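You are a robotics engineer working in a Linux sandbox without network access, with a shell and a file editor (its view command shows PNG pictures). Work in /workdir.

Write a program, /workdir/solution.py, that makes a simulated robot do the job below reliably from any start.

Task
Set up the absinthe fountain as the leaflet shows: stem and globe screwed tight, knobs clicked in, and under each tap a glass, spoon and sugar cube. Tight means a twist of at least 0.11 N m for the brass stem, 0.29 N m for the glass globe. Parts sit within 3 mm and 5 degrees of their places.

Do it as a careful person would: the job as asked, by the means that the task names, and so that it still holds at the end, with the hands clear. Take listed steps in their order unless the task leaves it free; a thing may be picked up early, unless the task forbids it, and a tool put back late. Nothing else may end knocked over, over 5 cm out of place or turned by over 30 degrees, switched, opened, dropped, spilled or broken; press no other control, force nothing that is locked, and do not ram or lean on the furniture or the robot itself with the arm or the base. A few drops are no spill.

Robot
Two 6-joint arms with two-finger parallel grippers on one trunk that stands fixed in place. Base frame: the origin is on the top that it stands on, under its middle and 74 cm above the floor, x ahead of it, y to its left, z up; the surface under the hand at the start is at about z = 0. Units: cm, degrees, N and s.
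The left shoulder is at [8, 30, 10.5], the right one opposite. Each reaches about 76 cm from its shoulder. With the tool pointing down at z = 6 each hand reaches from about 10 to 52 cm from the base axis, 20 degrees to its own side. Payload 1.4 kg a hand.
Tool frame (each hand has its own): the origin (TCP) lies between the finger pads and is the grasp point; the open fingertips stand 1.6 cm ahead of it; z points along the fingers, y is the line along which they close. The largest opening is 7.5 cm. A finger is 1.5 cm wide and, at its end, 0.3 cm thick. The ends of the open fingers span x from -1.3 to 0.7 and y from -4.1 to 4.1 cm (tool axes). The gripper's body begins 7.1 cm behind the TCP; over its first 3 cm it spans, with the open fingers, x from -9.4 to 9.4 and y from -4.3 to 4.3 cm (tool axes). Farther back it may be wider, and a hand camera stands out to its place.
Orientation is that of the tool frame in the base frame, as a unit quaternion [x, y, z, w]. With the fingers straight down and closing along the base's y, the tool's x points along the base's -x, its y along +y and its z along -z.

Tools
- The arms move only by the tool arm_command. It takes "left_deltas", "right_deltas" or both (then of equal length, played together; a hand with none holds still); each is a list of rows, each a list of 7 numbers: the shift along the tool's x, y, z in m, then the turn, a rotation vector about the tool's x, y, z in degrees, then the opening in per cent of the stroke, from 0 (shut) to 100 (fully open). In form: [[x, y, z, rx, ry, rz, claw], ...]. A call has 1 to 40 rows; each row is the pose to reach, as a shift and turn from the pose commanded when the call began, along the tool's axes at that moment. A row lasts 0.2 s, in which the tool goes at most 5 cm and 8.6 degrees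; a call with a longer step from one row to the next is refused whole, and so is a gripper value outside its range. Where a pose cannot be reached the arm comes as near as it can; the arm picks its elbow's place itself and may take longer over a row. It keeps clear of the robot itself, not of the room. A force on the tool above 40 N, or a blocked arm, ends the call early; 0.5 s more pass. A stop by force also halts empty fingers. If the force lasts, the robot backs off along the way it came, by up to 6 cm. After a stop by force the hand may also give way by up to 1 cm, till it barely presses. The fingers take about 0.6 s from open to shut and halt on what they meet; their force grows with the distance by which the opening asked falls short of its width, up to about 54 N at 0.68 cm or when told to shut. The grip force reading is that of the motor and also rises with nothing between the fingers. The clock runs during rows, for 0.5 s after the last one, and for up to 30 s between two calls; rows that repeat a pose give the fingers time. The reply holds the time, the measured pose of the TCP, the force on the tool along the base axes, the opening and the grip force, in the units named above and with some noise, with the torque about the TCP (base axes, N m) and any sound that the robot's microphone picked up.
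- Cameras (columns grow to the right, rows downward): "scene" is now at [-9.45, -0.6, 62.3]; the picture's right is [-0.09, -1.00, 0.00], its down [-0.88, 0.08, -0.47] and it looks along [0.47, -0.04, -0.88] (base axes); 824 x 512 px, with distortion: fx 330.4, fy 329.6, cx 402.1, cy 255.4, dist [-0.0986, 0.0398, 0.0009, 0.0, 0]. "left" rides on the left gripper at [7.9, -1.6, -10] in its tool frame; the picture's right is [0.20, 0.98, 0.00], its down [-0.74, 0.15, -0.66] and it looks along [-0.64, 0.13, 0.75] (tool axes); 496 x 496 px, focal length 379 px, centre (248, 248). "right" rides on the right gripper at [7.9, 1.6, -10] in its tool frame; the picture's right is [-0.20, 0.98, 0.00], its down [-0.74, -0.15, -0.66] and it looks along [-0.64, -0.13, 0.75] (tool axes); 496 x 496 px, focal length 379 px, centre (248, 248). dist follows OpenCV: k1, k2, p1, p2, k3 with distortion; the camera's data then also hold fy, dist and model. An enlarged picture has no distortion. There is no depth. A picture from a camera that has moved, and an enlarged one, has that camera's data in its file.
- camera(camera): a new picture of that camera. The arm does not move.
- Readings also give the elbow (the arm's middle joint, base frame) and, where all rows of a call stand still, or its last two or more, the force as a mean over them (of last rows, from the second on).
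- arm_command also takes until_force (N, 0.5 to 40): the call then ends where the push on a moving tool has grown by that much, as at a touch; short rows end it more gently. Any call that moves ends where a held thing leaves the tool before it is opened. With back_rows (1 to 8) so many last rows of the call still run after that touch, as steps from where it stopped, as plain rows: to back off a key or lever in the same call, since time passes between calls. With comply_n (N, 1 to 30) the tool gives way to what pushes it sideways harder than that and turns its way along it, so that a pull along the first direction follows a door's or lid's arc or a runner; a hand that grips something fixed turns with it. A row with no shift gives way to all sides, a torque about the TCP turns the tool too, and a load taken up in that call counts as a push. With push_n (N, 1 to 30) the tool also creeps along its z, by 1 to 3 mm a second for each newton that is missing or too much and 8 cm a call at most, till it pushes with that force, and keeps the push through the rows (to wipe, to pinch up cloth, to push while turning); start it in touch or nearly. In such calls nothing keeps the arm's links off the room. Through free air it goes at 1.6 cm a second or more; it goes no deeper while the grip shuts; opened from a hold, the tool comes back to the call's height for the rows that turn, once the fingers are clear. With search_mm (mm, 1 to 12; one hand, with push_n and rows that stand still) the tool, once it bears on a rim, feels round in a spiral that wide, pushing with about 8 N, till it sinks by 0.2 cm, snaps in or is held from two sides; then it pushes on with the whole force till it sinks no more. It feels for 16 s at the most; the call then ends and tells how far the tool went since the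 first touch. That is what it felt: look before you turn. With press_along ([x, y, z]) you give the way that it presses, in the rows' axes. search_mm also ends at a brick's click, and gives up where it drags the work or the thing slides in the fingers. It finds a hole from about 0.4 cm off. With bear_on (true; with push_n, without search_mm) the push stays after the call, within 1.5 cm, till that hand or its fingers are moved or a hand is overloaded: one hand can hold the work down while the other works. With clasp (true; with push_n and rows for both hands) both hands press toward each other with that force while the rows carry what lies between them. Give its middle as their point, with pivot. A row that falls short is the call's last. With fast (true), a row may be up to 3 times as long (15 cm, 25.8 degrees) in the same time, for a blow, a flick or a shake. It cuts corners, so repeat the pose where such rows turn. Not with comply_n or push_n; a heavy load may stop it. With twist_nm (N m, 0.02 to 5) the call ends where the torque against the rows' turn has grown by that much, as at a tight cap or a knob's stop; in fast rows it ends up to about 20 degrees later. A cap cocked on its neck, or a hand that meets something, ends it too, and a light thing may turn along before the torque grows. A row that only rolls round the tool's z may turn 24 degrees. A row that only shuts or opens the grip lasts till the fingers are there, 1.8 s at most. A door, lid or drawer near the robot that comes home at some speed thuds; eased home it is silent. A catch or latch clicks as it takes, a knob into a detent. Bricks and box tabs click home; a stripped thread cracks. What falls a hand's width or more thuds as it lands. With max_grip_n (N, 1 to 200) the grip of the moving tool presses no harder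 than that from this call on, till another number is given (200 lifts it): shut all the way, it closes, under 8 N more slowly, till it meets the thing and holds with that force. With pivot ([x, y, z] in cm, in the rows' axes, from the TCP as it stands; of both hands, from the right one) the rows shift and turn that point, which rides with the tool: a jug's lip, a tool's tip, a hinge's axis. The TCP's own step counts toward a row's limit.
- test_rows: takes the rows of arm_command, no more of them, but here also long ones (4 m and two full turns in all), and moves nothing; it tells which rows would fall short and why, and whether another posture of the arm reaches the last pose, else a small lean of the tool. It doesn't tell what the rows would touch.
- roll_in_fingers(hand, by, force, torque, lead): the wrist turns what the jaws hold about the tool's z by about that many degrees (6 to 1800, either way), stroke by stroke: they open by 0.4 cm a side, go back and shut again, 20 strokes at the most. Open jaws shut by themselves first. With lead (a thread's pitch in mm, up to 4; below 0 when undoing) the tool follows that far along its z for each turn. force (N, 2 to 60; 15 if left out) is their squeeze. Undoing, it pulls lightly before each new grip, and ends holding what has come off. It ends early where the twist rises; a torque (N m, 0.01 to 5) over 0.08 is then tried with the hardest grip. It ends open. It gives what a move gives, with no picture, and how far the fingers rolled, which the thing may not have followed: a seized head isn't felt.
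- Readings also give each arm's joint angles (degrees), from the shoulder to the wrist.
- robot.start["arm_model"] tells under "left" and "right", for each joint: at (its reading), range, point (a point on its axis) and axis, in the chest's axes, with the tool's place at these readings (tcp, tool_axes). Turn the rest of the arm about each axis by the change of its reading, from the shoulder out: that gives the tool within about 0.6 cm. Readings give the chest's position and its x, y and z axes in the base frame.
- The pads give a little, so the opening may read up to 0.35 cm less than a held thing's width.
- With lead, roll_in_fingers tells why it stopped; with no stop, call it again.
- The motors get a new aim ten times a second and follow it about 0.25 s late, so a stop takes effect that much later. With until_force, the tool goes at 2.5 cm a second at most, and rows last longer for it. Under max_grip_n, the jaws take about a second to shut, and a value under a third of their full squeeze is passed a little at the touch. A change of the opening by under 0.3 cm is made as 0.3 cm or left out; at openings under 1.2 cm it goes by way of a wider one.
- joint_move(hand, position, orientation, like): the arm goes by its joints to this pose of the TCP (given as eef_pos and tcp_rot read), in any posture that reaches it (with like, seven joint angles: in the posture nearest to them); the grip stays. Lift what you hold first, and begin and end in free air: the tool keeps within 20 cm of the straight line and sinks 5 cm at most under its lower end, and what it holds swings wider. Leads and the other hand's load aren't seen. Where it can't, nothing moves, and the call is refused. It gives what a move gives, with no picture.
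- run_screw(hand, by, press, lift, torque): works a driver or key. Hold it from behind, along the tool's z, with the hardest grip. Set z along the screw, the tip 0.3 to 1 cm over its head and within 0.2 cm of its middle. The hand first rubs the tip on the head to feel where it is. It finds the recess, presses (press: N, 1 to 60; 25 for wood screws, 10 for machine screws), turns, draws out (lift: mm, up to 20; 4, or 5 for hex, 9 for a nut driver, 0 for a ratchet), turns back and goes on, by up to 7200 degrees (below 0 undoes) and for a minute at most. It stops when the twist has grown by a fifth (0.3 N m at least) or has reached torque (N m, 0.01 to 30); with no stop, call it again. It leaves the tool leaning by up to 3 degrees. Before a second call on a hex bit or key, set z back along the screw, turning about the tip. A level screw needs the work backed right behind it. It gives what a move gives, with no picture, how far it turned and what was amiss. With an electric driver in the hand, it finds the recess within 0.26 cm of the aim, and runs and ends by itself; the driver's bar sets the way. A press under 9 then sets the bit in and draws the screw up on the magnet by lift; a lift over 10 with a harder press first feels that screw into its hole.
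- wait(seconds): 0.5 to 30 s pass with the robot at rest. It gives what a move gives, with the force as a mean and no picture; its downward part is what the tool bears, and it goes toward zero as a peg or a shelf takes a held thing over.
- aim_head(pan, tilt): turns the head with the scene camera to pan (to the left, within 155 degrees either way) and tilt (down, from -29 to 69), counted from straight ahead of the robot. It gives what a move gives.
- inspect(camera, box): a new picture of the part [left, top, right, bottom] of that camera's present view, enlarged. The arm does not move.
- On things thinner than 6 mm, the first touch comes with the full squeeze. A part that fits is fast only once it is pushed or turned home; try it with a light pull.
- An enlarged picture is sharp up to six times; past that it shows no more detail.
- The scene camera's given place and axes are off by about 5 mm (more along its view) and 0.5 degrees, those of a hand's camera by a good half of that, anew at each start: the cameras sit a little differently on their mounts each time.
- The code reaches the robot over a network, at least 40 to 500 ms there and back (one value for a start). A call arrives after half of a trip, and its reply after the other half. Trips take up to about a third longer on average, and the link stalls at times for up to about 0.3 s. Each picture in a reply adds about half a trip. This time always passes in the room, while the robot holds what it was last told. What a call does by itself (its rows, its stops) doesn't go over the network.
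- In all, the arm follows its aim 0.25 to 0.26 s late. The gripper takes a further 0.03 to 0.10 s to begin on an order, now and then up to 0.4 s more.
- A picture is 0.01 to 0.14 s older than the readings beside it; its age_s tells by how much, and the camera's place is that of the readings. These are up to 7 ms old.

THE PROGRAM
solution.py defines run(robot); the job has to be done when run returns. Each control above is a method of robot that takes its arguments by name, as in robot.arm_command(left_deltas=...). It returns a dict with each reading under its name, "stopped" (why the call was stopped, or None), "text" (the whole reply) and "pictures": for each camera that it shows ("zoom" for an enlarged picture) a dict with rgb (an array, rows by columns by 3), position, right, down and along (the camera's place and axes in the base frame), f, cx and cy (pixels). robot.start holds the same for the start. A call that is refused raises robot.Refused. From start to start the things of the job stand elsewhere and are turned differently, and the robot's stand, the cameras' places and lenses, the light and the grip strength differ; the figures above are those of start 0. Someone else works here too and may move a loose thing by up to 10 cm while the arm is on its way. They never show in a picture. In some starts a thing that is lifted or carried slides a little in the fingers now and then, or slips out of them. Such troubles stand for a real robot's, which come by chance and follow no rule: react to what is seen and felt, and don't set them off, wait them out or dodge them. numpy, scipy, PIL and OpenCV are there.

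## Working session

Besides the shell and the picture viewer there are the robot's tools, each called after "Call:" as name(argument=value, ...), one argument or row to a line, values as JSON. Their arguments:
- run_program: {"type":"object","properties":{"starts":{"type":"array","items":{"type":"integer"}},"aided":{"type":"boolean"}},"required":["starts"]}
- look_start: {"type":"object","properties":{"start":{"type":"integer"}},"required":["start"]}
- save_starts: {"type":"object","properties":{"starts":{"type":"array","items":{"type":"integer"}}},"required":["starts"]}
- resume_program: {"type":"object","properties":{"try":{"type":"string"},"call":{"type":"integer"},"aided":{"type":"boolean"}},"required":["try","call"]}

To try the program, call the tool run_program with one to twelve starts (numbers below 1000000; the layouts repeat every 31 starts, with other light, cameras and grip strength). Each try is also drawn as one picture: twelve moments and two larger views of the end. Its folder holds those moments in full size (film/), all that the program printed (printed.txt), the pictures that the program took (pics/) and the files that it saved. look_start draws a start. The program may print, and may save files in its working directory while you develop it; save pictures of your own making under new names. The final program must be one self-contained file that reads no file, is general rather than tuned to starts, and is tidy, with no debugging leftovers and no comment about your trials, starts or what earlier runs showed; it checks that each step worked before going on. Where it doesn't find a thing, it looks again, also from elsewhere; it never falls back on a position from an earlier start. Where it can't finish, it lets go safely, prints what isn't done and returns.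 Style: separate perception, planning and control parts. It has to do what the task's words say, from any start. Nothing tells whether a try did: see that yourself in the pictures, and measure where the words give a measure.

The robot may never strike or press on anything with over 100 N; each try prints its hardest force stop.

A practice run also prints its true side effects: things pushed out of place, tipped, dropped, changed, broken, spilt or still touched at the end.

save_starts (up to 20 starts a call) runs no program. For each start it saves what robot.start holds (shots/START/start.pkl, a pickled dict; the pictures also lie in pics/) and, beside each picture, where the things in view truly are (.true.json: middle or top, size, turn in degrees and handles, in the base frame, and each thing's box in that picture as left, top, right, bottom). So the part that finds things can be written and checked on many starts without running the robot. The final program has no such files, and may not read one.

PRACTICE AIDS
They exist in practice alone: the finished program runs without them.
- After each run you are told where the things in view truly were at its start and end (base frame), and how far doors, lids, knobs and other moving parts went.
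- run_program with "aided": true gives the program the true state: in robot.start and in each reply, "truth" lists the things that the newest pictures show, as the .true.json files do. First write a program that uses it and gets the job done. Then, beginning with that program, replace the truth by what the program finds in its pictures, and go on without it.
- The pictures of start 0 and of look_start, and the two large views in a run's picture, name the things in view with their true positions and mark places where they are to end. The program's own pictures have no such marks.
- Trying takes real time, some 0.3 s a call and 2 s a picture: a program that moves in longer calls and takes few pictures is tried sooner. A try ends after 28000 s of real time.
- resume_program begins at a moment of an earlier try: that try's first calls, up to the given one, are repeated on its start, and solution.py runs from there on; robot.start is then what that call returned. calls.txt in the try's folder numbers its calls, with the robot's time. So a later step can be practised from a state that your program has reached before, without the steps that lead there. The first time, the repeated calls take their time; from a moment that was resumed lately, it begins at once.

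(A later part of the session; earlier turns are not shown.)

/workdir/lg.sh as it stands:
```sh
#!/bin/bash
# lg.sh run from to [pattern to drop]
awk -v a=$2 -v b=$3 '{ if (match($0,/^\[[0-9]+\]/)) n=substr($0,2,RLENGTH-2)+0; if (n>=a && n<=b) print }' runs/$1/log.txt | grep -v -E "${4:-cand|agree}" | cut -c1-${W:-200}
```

Call:
run_program(
  starts=[166,197,228,259,290,171,172,173,174,175],
)

```text
start 166: the program ran to its end; ended at 1408 s after 715 calls; force stops 0; side effects: none; picture: runs/074_start166/film.png
truly, at the start (base frame, cm): marble base middle [23.2, -50.1, 2.6], turned 0.0 degrees; brass crossarm middle [12.1, -72.8, 1.5], turned 146.0 degrees; brass lid middle [53.3, -18.5, 1.9], turned 2.0 degrees; absinthe glass middle [28.3, -8.3, 5.0], turned -173.0 degrees; sugar cube middle [41.4, -29.5, 1.2], turned -63.0 degrees; absinthe glass middle [21.3, -34.8, 5.0], turned -119.0 degrees; slotted spoon middle [49.5, -57.5, 1.7], turned 1.0 degrees; sugar cube middle [43.7, -33.2, 1.2], turned -53.0 degrees; brass stem middle [31.9, -65.3, 1.5], turned 175.0 degrees; green tap knob middle [23.8, -90.4, 0.9], turned 73.0 degrees; green tap knob middle [13.8, -61.0, 0.9], turned -143.0 degrees; glass globe middle [26.3, -19.4, 5.6], turned -164.0 degrees; sugar dish middle [42.6, -31.4, 0.4], turned -58.0 degrees; black stand middle [29.5, 35.0, 1.6], turned -90.0 degrees; cocktail pick middle [41.5, 11.0, 6.9], turned 90.0 degrees; cocktail pick middle [37.5, 11.0, 6.9], turned 90.0 degrees
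truly, at the end (base frame, cm): marble base middle [23.2, -50.1, 2.6], turned 0.0 degrees; brass crossarm middle [23.3, -50.1, 17.7], turned -179.0 degrees; brass lid middle [53.3, -18.5, 1.9], turned 2.0 degrees; absinthe glass middle [13.5, -50.1, 7.1], turned 117.0 degrees; slotted spoon middle [13.4, -52.5, 12.3], turned 0.0 degrees; sugar cube middle [33.0, -50.1, 13.2], turned 0.0 degrees; absinthe glass middle [33.0, -50.1, 7.1], turned -4.0 degrees; slotted spoon middle [32.9, -52.6, 12.3], turned 0.0 degrees; brass stem middle [23.2, -50.1, 12.2], turned -173.0 degrees; green tap knob middle [23.6, -90.4, 0.9], turned -179.0 degrees; green tap knob middle [30.7, -49.9, 19.0], turned 177.0 degrees; glass globe middle [26.3, -19.4, 5.6], turned -164.0 degrees; small wooden block middle [40.5, -71.5, 1.0], turned 0.0 degrees; spoon rest middle [46.6, -56.2, 0.8], turned -89.0 degrees
[43] look again ['crossarm', 'knob']
[117] still missing []
stem@225 glass@268 [297] examine glass
[303]   -> False [0.21 0.05] None
Setback: the glass is not quite in its place
[303]   ^ Setback at fill
glass@339 [375] examine glass
[381]   -> True [0.05 0.11] None
[381] examine spoon
[387]   -> True [0.09 0.28] None
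spoon@389 spoon@428 [470] examine cube
[476]   -> True [0.13 0.99] None
cube@478 cube@511 crossarm@546 Setback: the knob is not where it was
[551]   ^ Lost at fill>insert>bring>take>reach
[551] look again ['knob']
[578] still missing []
knob@642 Setback: no way was found to bring the knob to its place
[659]   ^ Setback at fill>insert>bring
Setback: no way was found to bring the knob to its place
[662]   ^ Setback at fill>insert>bring
[670] examine cube
[676]   -> True [0.06 0.52] None
[676] look again ['knob']
[703] still missing []
Setback: no way was found to bring the knob to its place
[705]   ^ Setback at fill>insert>bring
Setback: no way was found to bring the knob to its place
[707]   ^ Setback at fill>insert>bring
Setback: no way was found to bring the knob to its place
[709]   ^ Setback at fill>insert>bring
Setback: no way was found to bring the knob to its place
[711]   ^ Setback at fill>insert>bring
Setback: no way was found to bring the knob to its place
[713]   ^ Setback at fill>insert>bring
Setback: no way was found to bring the knob to its place
CRASH   File "solution.py", line 3209, in f
    if before: before(s,*a,**k)
               ~~~~~~^^^^^^^^^^
  File "solution.py", line 3255, in _rec
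    if NSET>9: raise RuntimeError('too many setbacks')
               ^^^^^^^^^^^^^^^^^^^^^^^^^^^^^^^^^^^^^^^
RuntimeError: too many setbacks


END calls 715 real 2040s cpu 476s sim None

start 197: the program ran to its end; ended at 1458 s after 812 calls; force stops 0; side effects: none; picture: runs/074_start197/film.png
truly, at the start (base frame, cm): marble base middle [23.2, -50.1, 2.6], turned 0.0 degrees; brass crossarm middle [12.1, -72.8, 1.5], turned 146.0 degrees; brass lid middle [53.3, -18.5, 1.9], turned 2.0 degrees; absinthe glass middle [28.3, -8.3, 5.0], turned -173.0 degrees; sugar cube middle [41.4, -29.5, 1.2], turned -63.0 degrees; absinthe glass middle [21.3, -34.8, 5.0], turned -119.0 degrees; slotted spoon middle [49.5, -57.5, 1.7], turned 1.0 degrees; sugar cube middle [43.7, -33.2, 1.2], turned -53.0 degrees; brass stem middle [31.9, -65.3, 1.5], turned 175.0 degrees; green tap knob middle [23.8, -90.4, 0.9], turned 73.0 degrees; green tap knob middle [13.8, -61.0, 0.9], turned -143.0 degrees; glass globe middle [26.3, -19.4, 5.6], turned -164.0 degrees; sugar dish middle [42.6, -31.4, 0.4], turned -58.0 degrees; black stand middle [29.5, 35.0, 1.6], turned -90.0 degrees; cocktail pick middle [41.5, 11.0, 6.9], turned 90.0 degrees; cocktail pick middle [37.5, 11.0, 6.9], turned 90.0 degrees
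truly, at the end (base frame, cm): marble base middle [23.2, -50.1, 2.6], turned 0.0 degrees; brass crossarm middle [23.2, -50.1, 17.7], turned -179.0 degrees; brass lid middle [23.1, -50.0, 31.5], turned -62.0 degrees; absinthe glass middle [13.4, -50.1, 7.1], turned 123.0 degrees; slotted spoon middle [13.3, -52.6, 12.3], turned 0.0 degrees; sugar cube middle [32.9, -50.2, 13.2], turned -90.0 degrees; absinthe glass middle [33.0, -50.1, 7.1], turned -176.0 degrees; slotted spoon middle [32.9, -52.6, 12.3], turned 0.0 degrees; sugar cube middle [13.3, -50.1, 13.2], turned -90.0 degrees; brass stem middle [23.2, -50.1, 12.2], turned -171.0 degrees; green tap knob middle [15.7, -50.2, 19.0], turned 148.0 degrees; green tap knob middle [30.7, -50.0, 19.0], turned 145.0 degrees; glass globe middle [23.2, -50.1, 24.8], turned 35.0 degrees
[45] look again ['crossarm', 'knob']
[113] still missing []
stem@241 glass@278 glass@321 spoon@354 spoon@384 cube@418 cube@453 crossarm@493 knob@555 [615] examine crossarm
[618]   -> False [0.11 2.95] None
knob@618 crossarm@639 globe@773 lid@810 The fountain is set up.

END calls 812 real 1806s cpu 307s sim None

start 228: the program ran to its end; ended at 1414 s after 634 calls; force stops 0; side effects: fountain knob0 is still touched; picture: runs/074_start228/film.png
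truly, at the start (base frame, cm): marble base middle [23.2, -50.1, 2.6], turned 0.0 degrees; brass crossarm middle [12.1, -72.8, 1.5], turned 146.0 degrees; brass lid middle [53.3, -18.5, 1.9], turned 2.0 degrees; absinthe glass middle [28.3, -8.3, 5.0], turned -173.0 degrees; sugar cube middle [41.4, -29.5, 1.2], turned -63.0 degrees; absinthe glass middle [21.3, -34.8, 5.0], turned -119.0 degrees; slotted spoon middle [49.5, -57.5, 1.7], turned 1.0 degrees; sugar cube middle [43.7, -33.2, 1.2], turned -53.0 degrees; brass stem middle [31.9, -65.3, 1.5], turned 175.0 degrees; green tap knob middle [23.8, -90.4, 0.9], turned 73.0 degrees; green tap knob middle [13.8, -61.0, 0.9], turned -143.0 degrees; glass globe middle [26.3, -19.4, 5.6], turned -164.0 degrees; sugar dish middle [42.6, -31.4, 0.4], turned -58.0 degrees; black stand middle [29.5, 35.0, 1.6], turned -90.0 degrees; cocktail pick middle [41.5, 11.0, 6.9], turned 90.0 degrees; cocktail pick middle [37.5, 11.0, 6.9], turned 90.0 degrees
truly, at the end (base frame, cm): marble base middle [23.2, -50.1, 2.6], turned 0.0 degrees; brass crossarm middle [23.3, -50.1, 17.7], turned 180.0 degrees; brass lid middle [53.3, -18.5, 1.9], turned 2.0 degrees; absinthe glass middle [13.5, -50.1, 7.1], turned 123.0 degrees; slotted spoon middle [13.5, -52.6, 12.3], turned 0.0 degrees; sugar cube middle [33.0, -50.1, 13.2], turned -90.0 degrees; absinthe glass middle [32.9, -50.2, 7.1], turned -82.0 degrees; slotted spoon middle [33.0, -52.6, 12.3], turned 0.0 degrees; sugar cube middle [13.4, -50.2, 13.2], turned -90.0 degrees; brass stem middle [23.2, -50.1, 12.2], turned -169.0 degrees; green tap knob middle [23.7, -90.4, 5.2], turned -177.0 degrees; green tap knob middle [30.8, -50.1, 19.0], turned 136.0 degrees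; glass globe middle [26.3, -19.4, 5.6], turned -164.0 degrees; small wooden block middle [40.5, -71.5, 1.0], turned 0.0 degrees; spoon rest middle [46.6, -56.2, 0.8], turned -89.0 degrees
[46] look again ['crossarm', 'knob']
[159] still missing []
stem@263 glass@306 glass@342 spoon@372 spoon@403 cube@442 [479] examine cube
[485]   -> True [0.1 0.7] None
cube@487 crossarm@532 knob@591 Setback: no way was found to bring the knob to its place
[608]   ^ Setback at fill>insert>bring
Setback: no way was found to bring the knob to its place
[611]   ^ Setback at fill>insert>bring
Setback: the right arm met something
Setback: no way was found to bring the knob to its place
[615]   ^ Setback at fill>insert>bring
Setback: no way was found to bring the knob to its place
[618]   ^ Setback at fill>insert>bring
Setback: the right arm met something
Setback: no way was found to bring the knob to its place
[622]   ^ Setback at fill>insert>bring
Setback: no way was found to bring the knob to its place
[625]   ^ Setback at fill>insert>bring
Setback: the right arm met something
Setback: no way was found to bring the knob to its place
[626]   ^ Setback at fill>insert>bring
Setback: no way was found to bring the knob to its place
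[628]   ^ Setback at fill>insert>bring
Setback: the right arm met something
Setback: no way was found to bring the knob to its place
[631]   ^ Setback at fill>insert>bring
Setback: no way was found to bring the knob to its place
CRASH   File "solution.py", line 3209, in f
    if before: before(s,*a,**k)
               ~~~~~~^^^^^^^^^^
  File "solution.py", line 3255, in _rec
    if NSET>9: raise RuntimeError('too many setbacks')
               ^^^^^^^^^^^^^^^^^^^^^^^^^^^^^^^^^^^^^^^
RuntimeError: too many setbacks


END calls 634 real 2392s cpu 774s sim None

start 259: the program ran to its end; ended at 1761 s after 919 calls; force stops 0; side effects: none; picture: runs/074_start259/film.png
truly, at the start (base frame, cm): marble base middle [23.2, -50.1, 2.6], turned 0.0 degrees; brass crossarm middle [12.1, -72.8, 1.5], turned 146.0 degrees; brass lid middle [53.3, -18.5, 1.9], turned 2.0 degrees; absinthe glass middle [28.3, -8.3, 5.0], turned -173.0 degrees; sugar cube middle [41.4, -29.5, 1.2], turned -63.0 degrees; absinthe glass middle [21.3, -34.8, 5.0], turned -119.0 degrees; slotted spoon middle [49.5, -57.5, 1.7], turned 1.0 degrees; sugar cube middle [43.7, -33.2, 1.2], turned -53.0 degrees; brass stem middle [31.9, -65.3, 1.5], turned 175.0 degrees; green tap knob middle [23.8, -90.4, 0.9], turned 73.0 degrees; green tap knob middle [13.8, -61.0, 0.9], turned -143.0 degrees; glass globe middle [26.3, -19.4, 5.6], turned -164.0 degrees; sugar dish middle [42.6, -31.4, 0.4], turned -58.0 degrees; black stand middle [29.5, 35.0, 1.6], turned -90.0 degrees; cocktail pick middle [41.5, 11.0, 6.9], turned 90.0 degrees; cocktail pick middle [37.5, 11.0, 6.9], turned 90.0 degrees
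truly, at the end (base frame, cm): marble base middle [23.2, -50.1, 2.6], turned 0.0 degrees; brass crossarm middle [23.2, -50.1, 17.7], turned -179.0 degrees; brass lid middle [23.1, -50.0, 31.5], turned -57.0 degrees; absinthe glass middle [13.4, -50.2, 7.1], turned 119.0 degrees; slotted spoon middle [13.4, -52.6, 12.3], turned 0.0 degrees; sugar cube middle [13.4, -50.1, 13.2], turned -89.0 degrees; absinthe glass middle [32.9, -50.2, 7.1], turned -118.0 degrees; slotted spoon middle [32.9, -52.5, 12.3], turned 0.0 degrees; sugar cube middle [32.9, -50.1, 13.2], turned 0.0 degrees; brass stem middle [23.2, -50.1, 12.2], turned -170.0 degrees; green tap knob middle [15.7, -50.2, 19.0], turned 158.0 degrees; green tap knob middle [30.7, -50.0, 19.0], turned 152.0 degrees; glass globe middle [23.2, -50.1, 24.8], turned 156.0 degrees
[36] look again ['crossarm', 'knob']
[131] still missing []
stem@230 glass@262 glass@297 spoon@336 spoon@372 [403] examine cube
[403]   -> False [0.17 0.74] None
Setback: the cube is not quite in its place
[403]   ^ Setback at fill
[431] examine cube
[431]   -> False [0.22 0.14] None
Setback: the cube is not quite in its place
[431]   ^ Setback at fill
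cube@461 [495] examine cube
[501]   -> False [0.24 0.67] None
Setback: the cube is not quite in its place
[501]   ^ Setback at fill
cube@531 crossarm@576 knob@624 [715] examine crossarm
[718]   -> False [0.11 2.01] None
knob@718 crossarm@741 globe@876 lid@917 The fountain is set up.

END calls 919 real 1889s cpu 319s sim None

start 290: the program ran to its end; ended at 1593 s after 848 calls; force stops 0; side effects: fountain sugar0 is still touched; picture: runs/074_start290/film.png
truly, at the start (base frame, cm): marble base middle [23.2, -50.1, 2.6], turned 0.0 degrees; brass crossarm middle [12.1, -72.8, 1.5], turned 146.0 degrees; brass lid middle [53.3, -18.5, 1.9], turned 2.0 degrees; absinthe glass middle [28.3, -8.3, 5.0], turned -173.0 degrees; sugar cube middle [41.4, -29.5, 1.2], turned -63.0 degrees; absinthe glass middle [21.3, -34.8, 5.0], turned -119.0 degrees; slotted spoon middle [49.5, -57.5, 1.7], turned 1.0 degrees; sugar cube middle [43.7, -33.2, 1.2], turned -53.0 degrees; brass stem middle [31.9, -65.3, 1.5], turned 175.0 degrees; green tap knob middle [23.8, -90.4, 0.9], turned 73.0 degrees; green tap knob middle [13.8, -61.0, 0.9], turned -143.0 degrees; glass globe middle [26.3, -19.4, 5.6], turned -164.0 degrees; sugar dish middle [42.6, -31.4, 0.4], turned -58.0 degrees; black stand middle [29.5, 35.0, 1.6], turned -90.0 degrees; cocktail pick middle [41.5, 11.0, 6.9], turned 90.0 degrees; cocktail pick middle [37.5, 11.0, 6.9], turned 90.0 degrees
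truly, at the end (base frame, cm): marble base middle [23.2, -50.1, 2.6], turned 0.0 degrees; brass crossarm middle [12.1, -72.8, 1.5], turned 146.0 degrees; brass lid middle [53.3, -18.5, 1.9], turned 2.0 degrees; absinthe glass middle [13.4, -50.2, 7.1], turned 118.0 degrees; slotted spoon middle [13.8, -58.3, 0.1], turned -82.0 degrees; sugar cube middle [13.8, -49.8, 14.8], turned -89.0 degrees; absinthe glass middle [32.9, -50.2, 7.1], turned -102.0 degrees; slotted spoon middle [32.9, -52.6, 12.3], turned 0.0 degrees; sugar cube middle [33.2, -50.1, 13.2], turned 0.0 degrees; brass stem middle [23.2, -50.1, 12.2], turned -170.0 degrees; green tap knob middle [26.3, -77.0, 0.9], turned 46.0 degrees; green tap knob middle [7.8, -67.3, 0.9], turned -135.0 degrees; glass globe middle [26.3, -19.4, 5.6], turned -164.0 degrees; spoon rest middle [46.6, -56.2, 0.8], turned -89.0 degrees; sugar dish middle [42.4, -31.4, 0.4], turned -59.0 degrees
['crossarm', 'knob']
[97] still missing []
Setback: no way was found to bring the knob to its place
[110]   ^ Setback at fill>stage>bring
stem@123 stem@236 glass@279 glass@310 spoon@341 spoon@375 Setback: the spoon is not where it was
[432]   ^ Lost at fill>insert>line_up>look_in_hand>confirm
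[437] examine spoon
[437]   -> True [0.05 0.19] None
[438] examine glass
[444]   -> False [0.26 0.17] None
[444] examine spoon
[444]   -> True [0.15 0.19] None
[444] look again ['cube']
[475] still missing []
[504] examine spoon
[504]   -> True [0.12 0.19] None
glass@506 Setback: the spoon is not where it was
[523]   ^ Lost at fill>insert>line_up>look_in_hand>confirm
[546] examine spoon
[546]   -> True [0.09 0.19] None
[549] examine spoon
[549]   -> True [0.11 0.19] None
[549] examine spoon
[555]   -> True [0.15 0.1 ] None
Setback: the spoon is not where it was
[571]   ^ Lost at fill>insert>line_up>look_in_hand>confirm
[590] examine spoon
[590]   -> True [0.11 0.19] None
[591] examine spoon
[591]   -> True [0.11 0.19] None
Setback: the spoon is not where it was
[609]   ^ Lost at fill>insert>line_up>look_in_hand>confirm
[627] examine spoon
[627]   -> True [0.11 0.19] None
[628] examine spoon
[628]   -> True [0.11 0.19] None
[669] examine spoon
[669]   -> True [0.12 0.19] None
[669] examine cube
[675]   -> False [0.25 1.02] None
Setback: the cube is not quite in its place
[675]   ^ Setback at fill
Setback: the spoon is not where it was
[697]   ^ Lost at fill>insert>line_up>look_in_hand>confirm
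[720] examine spoon
[720]   -> True [0.11 0.19] None
[723] examine spoon
[723]   -> True [0.11 0.19] None
[723] examine cube
[729]   -> False [0.26 1.16] None
Setback: the spoon is not where it was
[749]   ^ Lost at fill>insert>line_up>look_in_hand>confirm
[772] examine spoon
[772]   -> True [0.1  0.19] None
[775] examine spoon
[775]   -> True [0.11 0.19] None
[775] examine cube
[781]   -> False [0.27 1.18] None
Setback: the spoon is not where it was
[804]   ^ Lost at fill>insert>line_up>look_in_hand>confirm
[825] examine spoon
[825]   -> True [0.1  0.19] None
[826] examine cube
[832]   -> False [0.26 0.96] None
Setback: the spoon is not where it was
CRASH   File "solution.py", line 3209, in f
    if before: before(s,*a,**k)
               ~~~~~~^^^^^^^^^^
  File "solution.py", line 3255, in _rec
    if NSET>9: raise RuntimeError('too many setbacks')
               ^^^^^^^^^^^^^^^^^^^^^^^^^^^^^^^^^^^^^^^
RuntimeError: too many setbacks


END calls 848 real 2018s cpu 421s sim None

start 171: the program ran to its end; ended at 1855 s after 909 calls; force stops 0; side effects: none; picture: runs/074_start171/film.png
truly, at the start (base frame, cm): marble base middle [24.5, -9.2, 2.6], turned -21.0 degrees; brass lid middle [41.7, 12.9, 1.9], turned 82.0 degrees; absinthe glass middle [31.0, 8.1, 5.0], turned -74.0 degrees; slotted spoon middle [42.4, -28.7, 1.7], turned -12.0 degrees; sugar cube middle [47.1, -9.5, 1.2], turned -88.0 degrees; absinthe glass middle [7.6, 8.3, 5.0], turned 159.0 degrees; slotted spoon middle [48.1, -30.0, 1.7], turned -12.0 degrees; sugar cube middle [47.7, -13.9, 1.2], turned -78.0 degrees; brass stem middle [23.2, -30.2, 1.5], turned -60.0 degrees; green tap knob middle [50.4, -41.8, 0.9], turned 19.0 degrees; glass globe middle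 [54.2, 12.8, 5.6], turned -110.0 degrees; spoon rest middle [45.5, -28.0, 0.8], turned -102.0 degrees; cocktail pick middle [41.5, 41.0, 6.9], turned 90.0 degrees; cocktail pick middle [37.5, 41.0, 6.9], turned 90.0 degrees; cocktail pick middle [33.5, 41.0, 6.9], turned 90.0 degrees; small wooden block middle [40.5, -41.5, 1.0], turned 0.0 degrees
truly, at the end (base frame, cm): marble base middle [24.5, -9.3, 2.6], turned -21.0 degrees; brass crossarm middle [24.5, -9.3, 17.7], turned -22.0 degrees; brass lid middle [24.5, -9.3, 31.5], turned 47.0 degrees; absinthe glass middle [33.6, -12.8, 7.1], turned -56.0 degrees; slotted spoon middle [16.2, -3.5, 12.3], turned 159.0 degrees; sugar cube middle [15.4, -5.6, 13.2], turned -112.0 degrees; absinthe glass middle [15.4, -5.7, 7.1], turned -149.0 degrees; slotted spoon middle [34.5, -10.6, 12.3], turned 159.0 degrees; sugar cube middle [33.6, -12.9, 13.2], turned -112.0 degrees; brass stem middle [24.5, -9.3, 12.2], turned -103.0 degrees; green tap knob middle [17.6, -6.5, 19.0], turned -57.0 degrees; green tap knob middle [31.5, -12.0, 19.0], turned -99.0 degrees; glass globe middle [24.5, -9.3, 24.8], turned -169.0 degrees
stem@162 Setback: the right arm has no clear way
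[166]   ^ Setback at fill>insert>bring>bring_out>park>travel
glass@228 glass@255 [290] examine spoon
[296]   -> True [0.11 0.07] None
[298] examine spoon
[304]   -> True [0.12 0.11] None
spoon@304 [337] examine spoon
[343]   -> True [0.11 0.08] None
spoon@343 Setback: the right arm fell short
[346]   ^ Setback at fill>insert>bring>take>reach>travel>follow>_rows>rows
cube@383 [414] examine cube
[421]   -> False [0.18 0.37] None
Setback: the cube is not quite in its place
[421]   ^ Setback at fill
[454] examine cube
[461]   -> True [0.14 0.18] None
cube@462 [498] examine glass
[504]   -> True [0.04 0.18] None
[504] examine spoon
[510]   -> True [0.11 0.15] None
crossarm@510 Setback: the knob could not be lined up
[579]   ^ Setback at fill>insert>pin_in>line_up
knob@617 [667] examine crossarm
[674]   -> False [0.09 3.39] None
knob@674 crossarm@695 [823] examine glass
[830]   -> True [0.04 0.18] None
[830] examine spoon
[837]   -> True [0.1 0.2] None
globe@837 [879] examine glass
[886]   -> True [0.04 0.19] None
[886] examine spoon
[893]   -> True [0.1  0.29] None
lid@893 [895] examine glass
[901]   -> True [0.04 0.15] None
[901] examine spoon
[908]   -> True [0.1  0.29] None
The fountain is set up.

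END calls 909 real 1965s cpu 349s sim 1855.1

start 172: the program ran to its end; ended at 1928 s after 891 calls; force stops 0; side effects: none; picture: runs/074_start172/film.png
truly, at the start (base frame, cm): marble base middle [33.0, -30.7, 2.6], turned -91.0 degrees; brass crossarm middle [17.1, -58.2, 1.5], turned 3.0 degrees; brass lid middle [35.7, 2.0, 1.9], turned -173.0 degrees; absinthe glass middle [19.7, -39.0, 5.0], turned -89.0 degrees; slotted spoon middle [43.5, -37.9, 1.7], turned -3.0 degrees; sugar cube middle [47.8, -20.4, 1.2], turned -98.0 degrees; absinthe glass middle [12.6, -18.3, 5.0], turned 86.0 degrees; slotted spoon middle [49.3, -38.2, 1.7], turned -3.0 degrees; sugar cube middle [47.6, -24.8, 1.2], turned -88.0 degrees; brass stem middle [53.6, -60.9, 1.5], turned -177.0 degrees; green tap knob middle [26.7, -49.2, 0.9], turned -59.0 degrees; green tap knob middle [51.4, -49.4, 0.9], turned -51.0 degrees; glass globe middle [24.4, -6.8, 5.6], turned -165.0 degrees; cocktail pick middle [41.5, 31.0, 6.9], turned 90.0 degrees; cocktail pick middle [37.5, 31.0, 6.9], turned 90.0 degrees; cocktail pick middle [33.5, 31.0, 6.9], turned 90.0 degrees
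truly, at the end (base frame, cm): marble base middle [34.9, -32.0, 2.6], turned -104.0 degrees; brass crossarm middle [34.9, -32.0, 17.7], turned 75.0 degrees; brass lid middle [34.9, -32.0, 31.5], turned 132.0 degrees; absinthe glass middle [32.6, -41.5, 7.1], turned -123.0 degrees; slotted spoon middle [30.3, -41.0, 12.3], turned -104.0 degrees; sugar cube middle [37.4, -22.5, 13.2], turned 166.0 degrees; absinthe glass middle [37.2, -22.5, 7.1], turned 94.0 degrees; slotted spoon middle [35.0, -22.0, 12.3], turned -104.0 degrees; sugar cube middle [32.7, -41.6, 13.2], turned 166.0 degrees; brass stem middle [34.9, -32.0, 12.2], turned 100.0 degrees; green tap knob middle [33.0, -39.3, 19.0], turned -171.0 degrees; green tap knob middle [36.8, -24.8, 19.0], turned -163.0 degrees; glass globe middle [34.9, -32.0, 24.8], turned 85.0 degrees
stem@202 glass@239 glass@272 spoon@303 [337] examine spoon
[343]   -> False [0.34 0.35] None
Setback: the spoon is not quite in its place
[343]   ^ Setback at fill
spoon@379 cube@408 cube@440 crossarm@474 knob@556 knob@645 [774] examine glass
[780]   -> True [0.08 0.06] None
[780] examine spoon
[786]   -> True [0.18 0.45] None
[786] examine cube
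[792]   -> True [0.1  2.35] None
[792] examine cube
[798]   -> True [0.18 1.27] None
[798] examine crossarm
[815]   -> True [0.06 1.15] None
globe@815 [858] examine spoon
[864]   -> True [0.16 0.22] None
[864] examine cube
[870]   -> True [0.15 1.94] None
[870] examine cube
[876]   -> True [0.16 1.48] None
lid@876 [878] examine spoon
[884]   -> True [0.16 0.24] None
[884] examine cube
[890]   -> True [0.15 1.92] None
The fountain is set up.

END calls 891 real 2091s cpu 413s sim 1928.2

start 173: the program ran to its end; ended at 1686 s after 780 calls; force stops 0; side effects: none; picture: runs/074_start173/film.png
truly, at the start (base frame, cm): marble base middle [26.7, -1.3, 2.6], turned -88.0 degrees; brass crossarm middle [34.1, -47.7, 1.5], turned 81.0 degrees; brass lid middle [34.8, 22.3, 1.9], turned 22.0 degrees; absinthe glass middle [13.5, 7.4, 5.0], turned -46.0 degrees; slotted spoon middle [39.5, -14.8, 1.7], turned -4.0 degrees; sugar cube middle [40.6, 6.5, 1.2], turned -102.0 degrees; absinthe glass middle [21.4, 22.5, 5.0], turned 85.0 degrees; slotted spoon middle [45.3, -15.2, 1.7], turned -4.0 degrees; sugar cube middle [40.0, 2.2, 1.2], turned -92.0 degrees; brass stem middle [12.6, -10.4, 1.5], turned 61.0 degrees; green tap knob middle [44.0, -31.8, 0.9], turned 52.0 degrees; green tap knob middle [14.8, -28.8, 0.9], turned -60.0 degrees; glass globe middle [45.2, 30.1, 5.6], turned -87.0 degrees; small wooden block middle [35.5, -26.5, 1.0], turned 0.0 degrees; spoon rest middle [42.5, -13.7, 0.8], turned -94.0 degrees; sugar dish middle [40.3, 4.4, 0.4], turned -97.0 degrees
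truly, at the end (base frame, cm): marble base middle [26.7, -1.4, 2.6], turned -88.0 degrees; brass crossarm middle [26.7, -1.4, 17.7], turned -89.0 degrees; brass lid middle [26.7, -1.3, 31.5], turned -22.0 degrees; absinthe glass middle [27.1, -11.1, 7.1], turned -52.0 degrees; slotted spoon middle [24.6, -11.2, 12.3], turned -87.0 degrees; sugar cube middle [27.0, -11.1, 13.2], turned -88.0 degrees; absinthe glass middle [26.3, 8.4, 7.1], turned -13.0 degrees; slotted spoon middle [23.9, 8.3, 12.3], turned -88.0 degrees; sugar cube middle [26.3, 8.3, 13.2], turned -88.0 degrees; brass stem middle [26.7, -1.4, 12.2], turned -127.0 degrees; green tap knob middle [26.5, 6.1, 19.0], turned -119.0 degrees; green tap knob middle [26.8, -8.9, 19.0], turned -100.0 degrees; glass globe middle [26.7, -1.4, 24.8], turned -171.0 degrees
stem@212 glass@246 glass@293 spoon@333 spoon@368 cube@401 Setback: the cube is not where it was
[406]   ^ Lost at fill>insert>bring>take>reach
[406] look again ['cube']
[415] still missing []
cube@445 crossarm@486 knob@555 knob@615 globe@738 [771] examine stem
[778]   -> True [0.04 0.39] None
lid@778 The fountain is set up.

END calls 780 real 1776s cpu 303s sim None

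start 174: the program ran to its end; ended at 1769 s after 896 calls; force stops 1, the hardest at 45 N; side effects: none; picture: runs/074_start174/film.png
truly, at the start (base frame, cm): marble base middle [32.6, -16.2, 2.6], turned -96.0 degrees; brass crossarm middle [19.8, -46.0, 1.5], turned 12.0 degrees; brass lid middle [34.2, 22.6, 1.9], turned 47.0 degrees; absinthe glass middle [16.6, -10.0, 5.0], turned -134.0 degrees; slotted spoon middle [43.2, -30.9, 1.7], turned -2.0 degrees; sugar cube middle [47.1, -11.1, 1.2], turned -98.0 degrees; absinthe glass middle [15.4, 2.5, 5.0], turned -177.0 degrees; slotted spoon middle [49.0, -31.1, 1.7], turned -2.0 degrees; sugar cube middle [46.8, -15.5, 1.2], turned -88.0 degrees; brass stem middle [15.8, -24.5, 1.5], turned -74.0 degrees; green tap knob middle [22.9, -35.1, 0.9], turned 6.0 degrees; green tap knob middle [27.5, -35.9, 0.9], turned -117.0 degrees; glass globe middle [37.6, 7.1, 5.6], turned 12.0 degrees; spoon rest middle [46.1, -29.7, 0.8], turned -92.0 degrees; cocktail pick middle [41.5, 41.0, 6.9], turned 90.0 degrees; cocktail pick middle [37.5, 41.0, 6.9], turned 90.0 degrees
truly, at the end (base frame, cm): marble base middle [28.1, -12.5, 2.6], turned -95.0 degrees; brass crossarm middle [28.1, -12.5, 17.7], turned 85.0 degrees; brass lid middle [28.0, -12.4, 31.5], turned 39.0 degrees; absinthe glass middle [28.9, -2.8, 7.1], turned -127.0 degrees; slotted spoon middle [31.3, -3.0, 12.3], turned 85.0 degrees; sugar cube middle [29.1, -2.7, 13.2], turned -96.0 degrees; absinthe glass middle [27.1, -22.3, 7.1], turned 116.0 degrees; slotted spoon middle [29.7, -22.4, 12.3], turned 85.0 degrees; sugar cube middle [27.2, -22.2, 13.2], turned -95.0 degrees; brass stem middle [28.1, -12.5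, 12.2], turned -169.0 degrees; green tap knob middle [28.8, -5.0, 19.0], turned -145.0 degrees; green tap knob middle [27.4, -20.0, 19.0], turned -117.0 degrees; glass globe middle [28.1, -12.5, 24.8], turned -78.0 degrees
Setback: the right arm met something
[77]   ^ Setback at fill>insert>bring>set_down>line_up>glide>_rows>rows
Setback: the base is not where it was
[113]   ^ Lost at fill>insert>line_up>look_in_hand>confirm
stem@255 [291] examine glass
[297]   -> True [0.17 0.15] None
[299] examine glass
[305]   -> True [0.17 0.23] None
glass@305 [344] examine glass
[351]   -> True [0.17 0.27] None
[352] examine glass
[358]   -> True [0.17 0.26] None
glass@358 spoon@392 spoon@425 [450] examine spoon
[457]   -> False [0.39 0.85] None
[457] examine cube
[463]   -> False [0.31 0.21] None
Setback: the cube is not quite in its place
[463]   ^ Setback at fill
spoon@499 cube@524 cube@566 crossarm@610 knob@663 knob@707 Setback: the globe did not go in
[740]   ^ Setback at fill>insert>feel_in
globe@853 lid@894 The fountain is set up.

END calls 896 real 2051s cpu 384s sim None

start 175: the program ran to its end; ended at 1878 s after 970 calls; force stops 0; side effects: none; picture: runs/074_start175/film.png
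truly, at the start (base frame, cm): marble base middle [27.2, 3.2, 2.6], turned 89.0 degrees; brass crossarm middle [25.0, -34.8, 1.5], turned 85.0 degrees; brass lid middle [29.1, 29.1, 1.9], turned -178.0 degrees; absinthe glass middle [13.4, 16.2, 5.0], turned 134.0 degrees; slotted spoon middle [43.1, -8.5, 1.7], turned -20.0 degrees; sugar cube middle [48.7, 12.7, 1.2], turned -111.0 degrees; absinthe glass middle [40.7, 21.6, 5.0], turned 169.0 degrees; slotted spoon middle [48.5, -10.5, 1.7], turned -20.0 degrees; sugar cube middle [47.5, 8.5, 1.2], turned -101.0 degrees; brass stem middle [45.7, -34.3, 1.5], turned 120.0 degrees; green tap knob middle [43.6, 2.2, 0.9], turned 106.0 degrees; green tap knob middle [55.8, -22.7, 0.9], turned -55.0 degrees; glass globe middle [48.6, 34.7, 5.6], turned -120.0 degrees; small wooden block middle [40.5, -21.5, 1.0], turned 0.0 degrees; sugar dish middle [48.1, 10.6, 0.4], turned -106.0 degrees; spoon rest middle [46.2, -8.2, 0.8], turned -110.0 degrees
truly, at the end (base frame, cm): marble base middle [27.2, 3.2, 2.6], turned 89.0 degrees; brass crossarm middle [27.2, 3.2, 17.7], turned -90.0 degrees; brass lid middle [27.3, 3.3, 31.5], turned -161.0 degrees; absinthe glass middle [27.1, -6.5, 7.1], turned 112.0 degrees; slotted spoon middle [24.9, 13.0, 12.3], turned -91.0 degrees; sugar cube middle [27.1, -6.5, 13.2], turned 179.0 degrees; absinthe glass middle [27.2, 12.9, 7.1], turned 168.0 degrees; slotted spoon middle [24.7, -6.4, 12.3], turned -90.0 degrees; sugar cube middle [27.4, 12.9, 13.2], turned -91.0 degrees; brass stem middle [27.2, 3.2, 12.2], turned -79.0 degrees; green tap knob middle [27.2, -4.3, 19.0], turned 123.0 degrees; green tap knob middle [27.3, 10.7, 19.0], turned -106.0 degrees; glass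 globe middle [27.2, 3.2, 24.8], turned 156.0 degrees
Setback: the stem did not go in
[95]   ^ Setback at fill>insert>feel_in
stem@212 glass@250 glass@289 spoon@333 spoon@396 [434] examine cube
[441]   -> False [0.28 0.7 ] None
Setback: the cube is not quite in its place
[441]   ^ Setback at fill
cube@464 cube@503 crossarm@543 knob@662 [757] examine crossarm
[764]   -> False [0.12 1.99] None
knob@764 [787] examine crossarm
[794]   -> True [0.08 0.56] None
crossarm@794 globe@922 lid@968 The fountain is set up.

END calls 970 real 2192s cpu 437s sim None
```

```bash
cd /workdir && W=190 ./lg.sh 074_start290 340 480 | head -150
```

```text
[341]    fit 0.9s base 0.85 mv 0.03,0.1; stem 0.73 mv 0.04,0.1; glass 0.82 mv 0.05,0.2; glass 0.63 mv 0.11,0.2; spoon 0.70 mv 0.06,0.3;
[341]     revise stem 0.74 seen 1.00 MOVED 0.00,0.0 
[341]     revise glass 0.84 seen 0.19 MOVED 0.00,0.1 
[341]     revise glass 0.64 seen 0.86 MOVED 0.01,0.0 
[341]     revise spoon 0.67 seen 1.00 MOVED 0.01,0.1 
[341]
        REVIEW
        stem [0.01 0.01 0.07]0.1
        glass [-0.01  0.09  0.  ]0.1
        glass [-0.06 -0.03 -0.01]0.0
        spoon [ 0.02 -0.09  0.  ]0.0
[341] == PLACE spoon cpu 230
[343] park left
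[343] take spoon[ 43.6 -57.7   1.7] right tilt 24 at [ 0.  -6.6  0.8]
[343] reach spoon[ 43.6 -57.7   1.7] right tilt 24 at [ 0.  -6.6  0.8] 
[346]    fit 0.4s spoon 0.77/0.82 mv 0.07,0.2; tool [ 0.03  0.04  0.08 -0.08  0.01 -0.12]
[353]    width 0.96
[356]    fit 0.2s spoon 0.79 mv 0.16,0.8;
[356]    fit 0.2s spoon 0.79/0.79 mv 0.13,0.8; tool [-0.04 -0.   -0.01 -0.06  0.01 -0.  ]
[356]     revise spoon 0.79 seen 1.00   w 0.96
[356] carry right goal[ 13.2 -50.2  12.2]
[357] line_up right goal[ 13.2 -50.2  12.2] 0.70 
[359]    fit 0.1s spoon 0.80 mv 0.07,0.3;
[359]    fit 0.7s base 0.71/0.00 mv 0.01,0.1; stem 0.00/0.00 mv 0.01,0.1; glass 0.78/0.00 mv 0.02,0.1; spoon 0.50/0.79 mv 0.07,0.4; tool [ 0.01  0.06 -0.01 -0.06 -0.08 -0.01]
[359]    fit 0.4s base 0.00/0.71 mv 0.01,0.1; stem 0.00/0.00 mv 0.01,0.1; glass 0.00/0.78 mv 0.02,0.1; spoon 0.79/0.50 mv 0.07,0.4; tool [ 0.01  0.06 -0.01 -0.06 -0.07  0.  ]
[359]     revise spoon 0.70 seen 0.84   w 0.92
[366]    fit 0.1s spoon 0.79 mv 0.02,0.3;
[366]    fit 0.5s base 0.71/0.00 mv 0.00,0.0; stem 0.00/0.00 mv 0.00,0.0; glass 0.78/0.87 mv 0.01,0.0; spoon 0.48/0.80 mv 0.02,0.3; tool [ 0.03 -0.01 -0.02 -0.02  0.06  0.14]
[366]    fit 0.4s base 0.00/0.71 mv 0.00,0.0; stem 0.00/0.00 mv 0.00,0.0; glass 0.87/0.78 mv 0.01,0.0; spoon 0.79/0.49 mv 0.02,0.3; tool [ 0.02 -0.01 -0.02 -0.04  0.06  0.11]
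[366]     revise spoon 0.71 seen 0.84   w 0.92
[366] lower right goal[ 13.2 -50.3  12.2] 0.10
[369] let_go right
[373]    fit 0.7s base 0.85/0.00 mv 0.00,0.0; stem 0.00/0.00 mv 0.00,0.0; glass 0.59/0.85 mv 0.03,0.0; glass 0.00/0.00 mv 0.00,0.0; spoon 0.55/0.78 mv 0.02,0.3; spoon 0.00/0.00 mv 0.01,0.0; 
[373]     revise stem 0.00 seen 0.00 MOVED 0.00,0.0 
[373]     revise glass 0.63 seen 0.55 MOVED 0.01,0.1 
[373]     revise glass 0.00 seen 0.00 MOVED 0.00,0.1 
[373]     revise spoon 0.72 seen 0.93 MOVED 0.02,0.1 
[373]     revise spoon 0.00 seen 0.00 MOVED 0.01,0.1 
[373]
        REVIEW
        stem [0.01 0.01 0.07]0.1
        glass [ 0.02  0.07 -0.  ]0.2
        glass [-0.06 -0.03 -0.01]0.0
        spoon [0.02 0.01 0.01]0.3
        spoon [ 0.02 -0.09  0.  ]0.0
[373] park right
[375]    fit 1.0s base 0.85 mv 0.01,0.2; stem 0.73 mv 0.01,0.1; glass 0.84 mv 0.05,0.2; glass 0.62 mv 0.01,0.2; spoon 0.77 mv 0.06,0.4; spoon 0.71 mv 0.03,0.2;
[375]     revise stem 0.74 seen 1.00 MOVED 0.00,0.0 
[375]     revise glass 0.84 seen 0.13 MOVED 0.01,0.0 
[375]     revise glass 0.63 seen 0.86 MOVED 0.00,0.0 
[375]     revise spoon 0.77 seen 0.27 MOVED 0.01,0.0 
[375]     revise spoon 0.66 seen 1.00 MOVED 0.01,0.1 
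[375]
        REVIEW
        stem [0.01 0.01 0.07]0.1
        glass [-0.01  0.1  -0.  ]0.2
        glass [-0.06 -0.04 -0.01]0.0
        spoon [-0.01  0.03  0.01]0.0
        spoon [ 0.02 -0.09  0.01]0.1
[375] == PLACE cube cpu 241
[377] park left
[377] take cube[ 41.2 -29.5   1.2] right tilt 12 at [0.  0.3 2.4]
[377] reach cube[ 41.2 -29.5   1.2] right tilt 12 at [0.  0.3 2.4] 
[378]       OFF [0.82 0.05 0.93] dq [-0.1 -0.  -2.1  0.6 -0.3 -0.4] None
[380]    fit 0.4s cube 0.76/0.71 mv 0.04,0.3; tool [-0.07 -0.11  0.07  0.03  0.17 -0.09]
[387]    width 1.56
[390]    fit 0.1s cube 0.60 mv 0.08,2.7;
[390]    fit 0.2s cube 0.75/0.60 mv 0.13,2.5; tool [-0.05 -0.02 -0.01 -0.02  0.01 -0.04]
[390]     revise cube 0.68 seen 1.54   w 1.56
[390] carry right goal[ 13.2 -50.3  12.4]
[391] line_up right goal[ 13.2 -50.3  12.4] 0.70 
[393]    fit 0.2s cube 0.44 mv 0.07,0.5;
[393]     revise cube 0.46 seen 0.87   w 1.56
[393]    fit 0.8s base 0.73/0.84 mv 0.01,0.2; stem 0.00/0.59 mv 0.01,0.2; spoon 0.52/0.73 mv 0.07,0.2; cube 0.00/0.44 mv 0.09,0.8; tool [-0.01  0.09 -0.02  0.36 -0.19  0.07]
[393]    fit 0.5s base 0.84/0.72 mv 0.01,0.2; stem 0.59/0.00 mv 0.01,0.2; spoon 0.73/0.53 mv 0.07,0.2; cube 0.44/0.00 mv 0.09,0.8; tool [-0.01  0.09 -0.02  0.36 -0.21  0.06]
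[393]     revise cube 0.45 seen 0.87   w 1.56
[400]    fit 0.1s cube 0.00 mv 0.00,0.0;
[400]     revise cube 0.34 seen 0.89   w 1.56
[400]    fit 0.8s base 0.70/0.84 mv 0.01,0.0; stem 0.00/0.56 mv 0.01,0.0; spoon 0.49/0.66 mv 0.01,0.0; cube 0.00/0.00 mv 0.07,0.3; tool [-0.03  0.06 -0.03  0.27 -0.15  0.1 ]
[400]    fit 0.8s base 0.84/0.70 mv 0.01,0.0; stem 0.56/0.00 mv 0.01,0.0; spoon 0.66/0.49 mv 0.01,0.0; cube 0.00/0.00 mv 0.07,0.3; tool [-0.03  0.06 -0.03  0.27 -0.15  0.11]
[400]     revise cube 0.34 seen 0.89   w 1.56
[404]    fit 0.1s cube 0.00 mv 0.00,0.0;
[404]     revise cube 0.49 seen 0.97 MOVED 1.76,20.7  w 1.56
[404]    fit 1.0s base 0.70/0.82 mv 0.00,0.0; stem 0.00/0.51 mv 0.01,0.0; spoon 0.44/0.56 mv 0.01,0.0; cube 0.00/0.45 mv 0.31,3.0; tool [-0.01  0.01  0.01  0.22 -0.17  0.17]
[404]    fit 0.8s base 0.82/0.70 mv 0.00,0.0; stem 0.52/0.00 mv 0.01,0.0; spoon 0.55/0.44 mv 0.01,0.0; cube 0.45/0.00 mv 0.31,3.0; tool [-0.01  0.01  0.01  0.22 -0.19  0.18]
[404]     revise cube 0.48 seen 1.00   w 1.56
[405]       OFF [-0.08  0.1   1.21] dq [-0.1 -2.  -1.2  1.1  0.  -0.3] cube
[411]    fit 0.1s cube 0.44 mv 0.39,0.8;
[411]     revise cube 0.46 seen 1.00   w 1.56
[411]    fit 0.8s base 0.68/0.72 mv 0.01,0.1; stem 0.00/0.48 mv 0.01,0.1; spoon 0.00/0.55 mv 0.02,0.1; cube 0.00/0.00 mv 0.15,0.4; tool [-0.03  0.01 -0.15 -0.25  0.26 -0.  ]
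[411]    fit 0.8s base 0.72/0.68 mv 0.01,0.1; stem 0.48/0.00 mv 0.01,0.1; spoon 0.55/0.00 mv 0.02,0.1; cube 0.00/0.00 mv 0.15,0.4; tool [-0.03  0.01 -0.15 -0.25  0.26 -0.  ]
[411]     revise cube 0.46 seen 1.00   w 1.56
[418]    fit 0.1s cube 0.00 mv 0.00,0.0;
[418]     revise cube 0.30 seen 1.00   w 1.56
[418]    fit 0.8s base 0.70/0.71 mv 0.00,0.1; stem 0.00/0.51 mv 0.01,0.1; spoon 0.00/0.52 mv 0.01,0.1; cube 0.00/0.00 mv 0.38,0.9; tool [ 0.02  0.07 -0.38 -0.74 -0.53 -0.1 ]
[418]    fit 0.5s base 0.70/0.70 mv 0.00,0.1; stem 0.51/0.00 mv 0.01,0.1; spoon 0.52/0.00 mv 0.01,0.1; cube 0.00/0.00 mv 0.38,0.9; tool [ 0.02  0.07 -0.37 -0.76 -0.54 -0.12]
[418]     revise cube 0.58 seen 1.00 MOVED 1.09,1.3  w 1.56
[425]    fit 0.2s cube 0.54 mv 0.04,0.2;
[425]     revise cube 0.57 seen 1.00   w 1.56
[425]    fit 0.6s base 0.74/0.77 mv 0.01,0.0; stem 0.00/0.50 mv 0.00,0.0; spoon 0.00/0.53 mv 0.00,0.0; cube 0.00/0.55 mv 0.24,0.8; tool [ 0.19  0.09 -0.08 -0.75  0.36  0.04]
[425]     revise cube 0.55 seen 1.00   w 1.56
[426]       OFF [ 0.18 -0.96 -0.37] dq [ 0.  -0.2  0.2 -2.6  0.2 -0.1] cube
[427]       OFF [ 0.16 -1.   -0.34] dq [-0.  -0.2  0.1 -2.7  0.3  0. ] cube
[428]       OFF [ 0.2  -0.95 -0.33] dq [-0.1  0.6 -0.5 -1.9 -0.  -0.1] cube
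[432]    fit 0.1s cube 0.56 mv 0.08,1.3;
[432]    fit 0.9s base 0.74/0.83 mv 0.01,0.0; stem 0.00/0.48 mv 0.00,0.0; spoon 0.00/0.00 mv 0.01,0.0; cube 0.00/0.56 mv 0.12,1.4; tool [-0.01  0.   -0.05 -0.31 -0.01 -0.15]
[432]   ^ Lost at fill>insert>line_up>look_in_hand>confirm
[432] SETBACK the spoon is not where it was
[432] rise right 3.00
[434]    fit 0.2s cube 0.56 mv 0.09,1.3;
[434]    fit 0.1s cube 0.00/0.56 mv 0.08,1.3; tool [0. 0. 0. 0. 0. 0.]
[434]     revise cube 0.57 seen 0.92   w 1.56
[435]       OFF [-0.27 -2.62 -2.82] dq [-2.1  1.   5.3 -7.1  4.1 -3.2] cube
[435] abandon right
[435] let_go right
[437]       OFF [-0.41  0.11 -1.17] dq [ 0.1  1.2  1.1 -0.7 -0.1  0.2] None
[437] examine spoon
[437] close_views spoon[ 13.2 -52.6  12.3] 
[437] park left
[437]     revise spoon 0.00 seen 0.00  
[437]   -> True [0.05 0.19] None
[438]    fit 0.9s base 0.81 mv 0.00,0.1; stem 0.74 mv 0.02,0.1; glass 0.71 mv 0.18,0.1; glass 0.00 mv 0.00,0.1; spoon 0.00 mv 0.01,0.1; spoon 0.00 mv 0.01,0.1;
[438]     revise stem 0.75 seen 1.00 MOVED 0.00,0.0 
[438]     revise glass 0.73 seen 0.88 MOVED 0.00,0.0 
[438]     revise glass 0.00 seen 0.00 MOVED 0.00,0.0 
[438]     revise spoon 0.12 seen 1.00  
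[438]     revise spoon 0.00 seen 0.00  
[438] examine glass
[438] close_views glass[ 13.1 -50.    7.1] 
[438] park left
[440]    fit 0.9s base 0.82 mv 0.00,0.0; stem 0.69 mv 0.02,0.1; glass 0.60 mv 0.06,0.0; spoon 0.00 mv 0.01,0.0; spoon 0.00 mv 0.01,0.0; tool [ 0.06  0.01 -0.03  0.09  0.1  -0.04]
[443]    fit 0.4s base 0.82 mv 0.00,0.1; stem 0.61 mv 0.01,0.1; glass 0.00 mv 0.01,0.1; spoon 0.00 mv 0.02,0.1; spoon 0.00 mv 0.02,0.1; tool [-0.06 -0.08  0.05  0.   -0.04  0.2 ]
[444]    fit 1.1s base 0.79/0.79 mv 0.01,0.1; stem 0.66/0.00 mv 0.02,0.1; glass 0.00/0.00 mv 0.00,0.1; spoon 0.00/0.00 mv 0.01,0.1; spoon 0.00/0.00 mv 0.01,0.1; glass 0.72/0.65 mv 0.02,0.1;
[444]     revise glass 0.70 seen 1.75 MOVED 0.00,0.0 
[444]   -> False [0.26 0.17] None
[444] examine spoon
[444] close_views spoon[ 13.2 -52.6  12.3] 
[444] park left
[444]     revise spoon 0.00 seen 0.00  
[444]   -> True [0.15 0.19] None
[444]
        REVIEW
        stem [0.02 0.   0.03]0.2
        glass! [-0.09  0.24  0.  ]0.2
        glass [-0.02  0.01 -0.01]0.0
        spoon [0.01 0.04 0.02]0.2
        spoon [ 0.02 -0.09  0.01]0.1
[444] == PLACE glass cpu 272
[444] look again ['cube']
[446]     revise cube 0.25 seen 1.00  
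```

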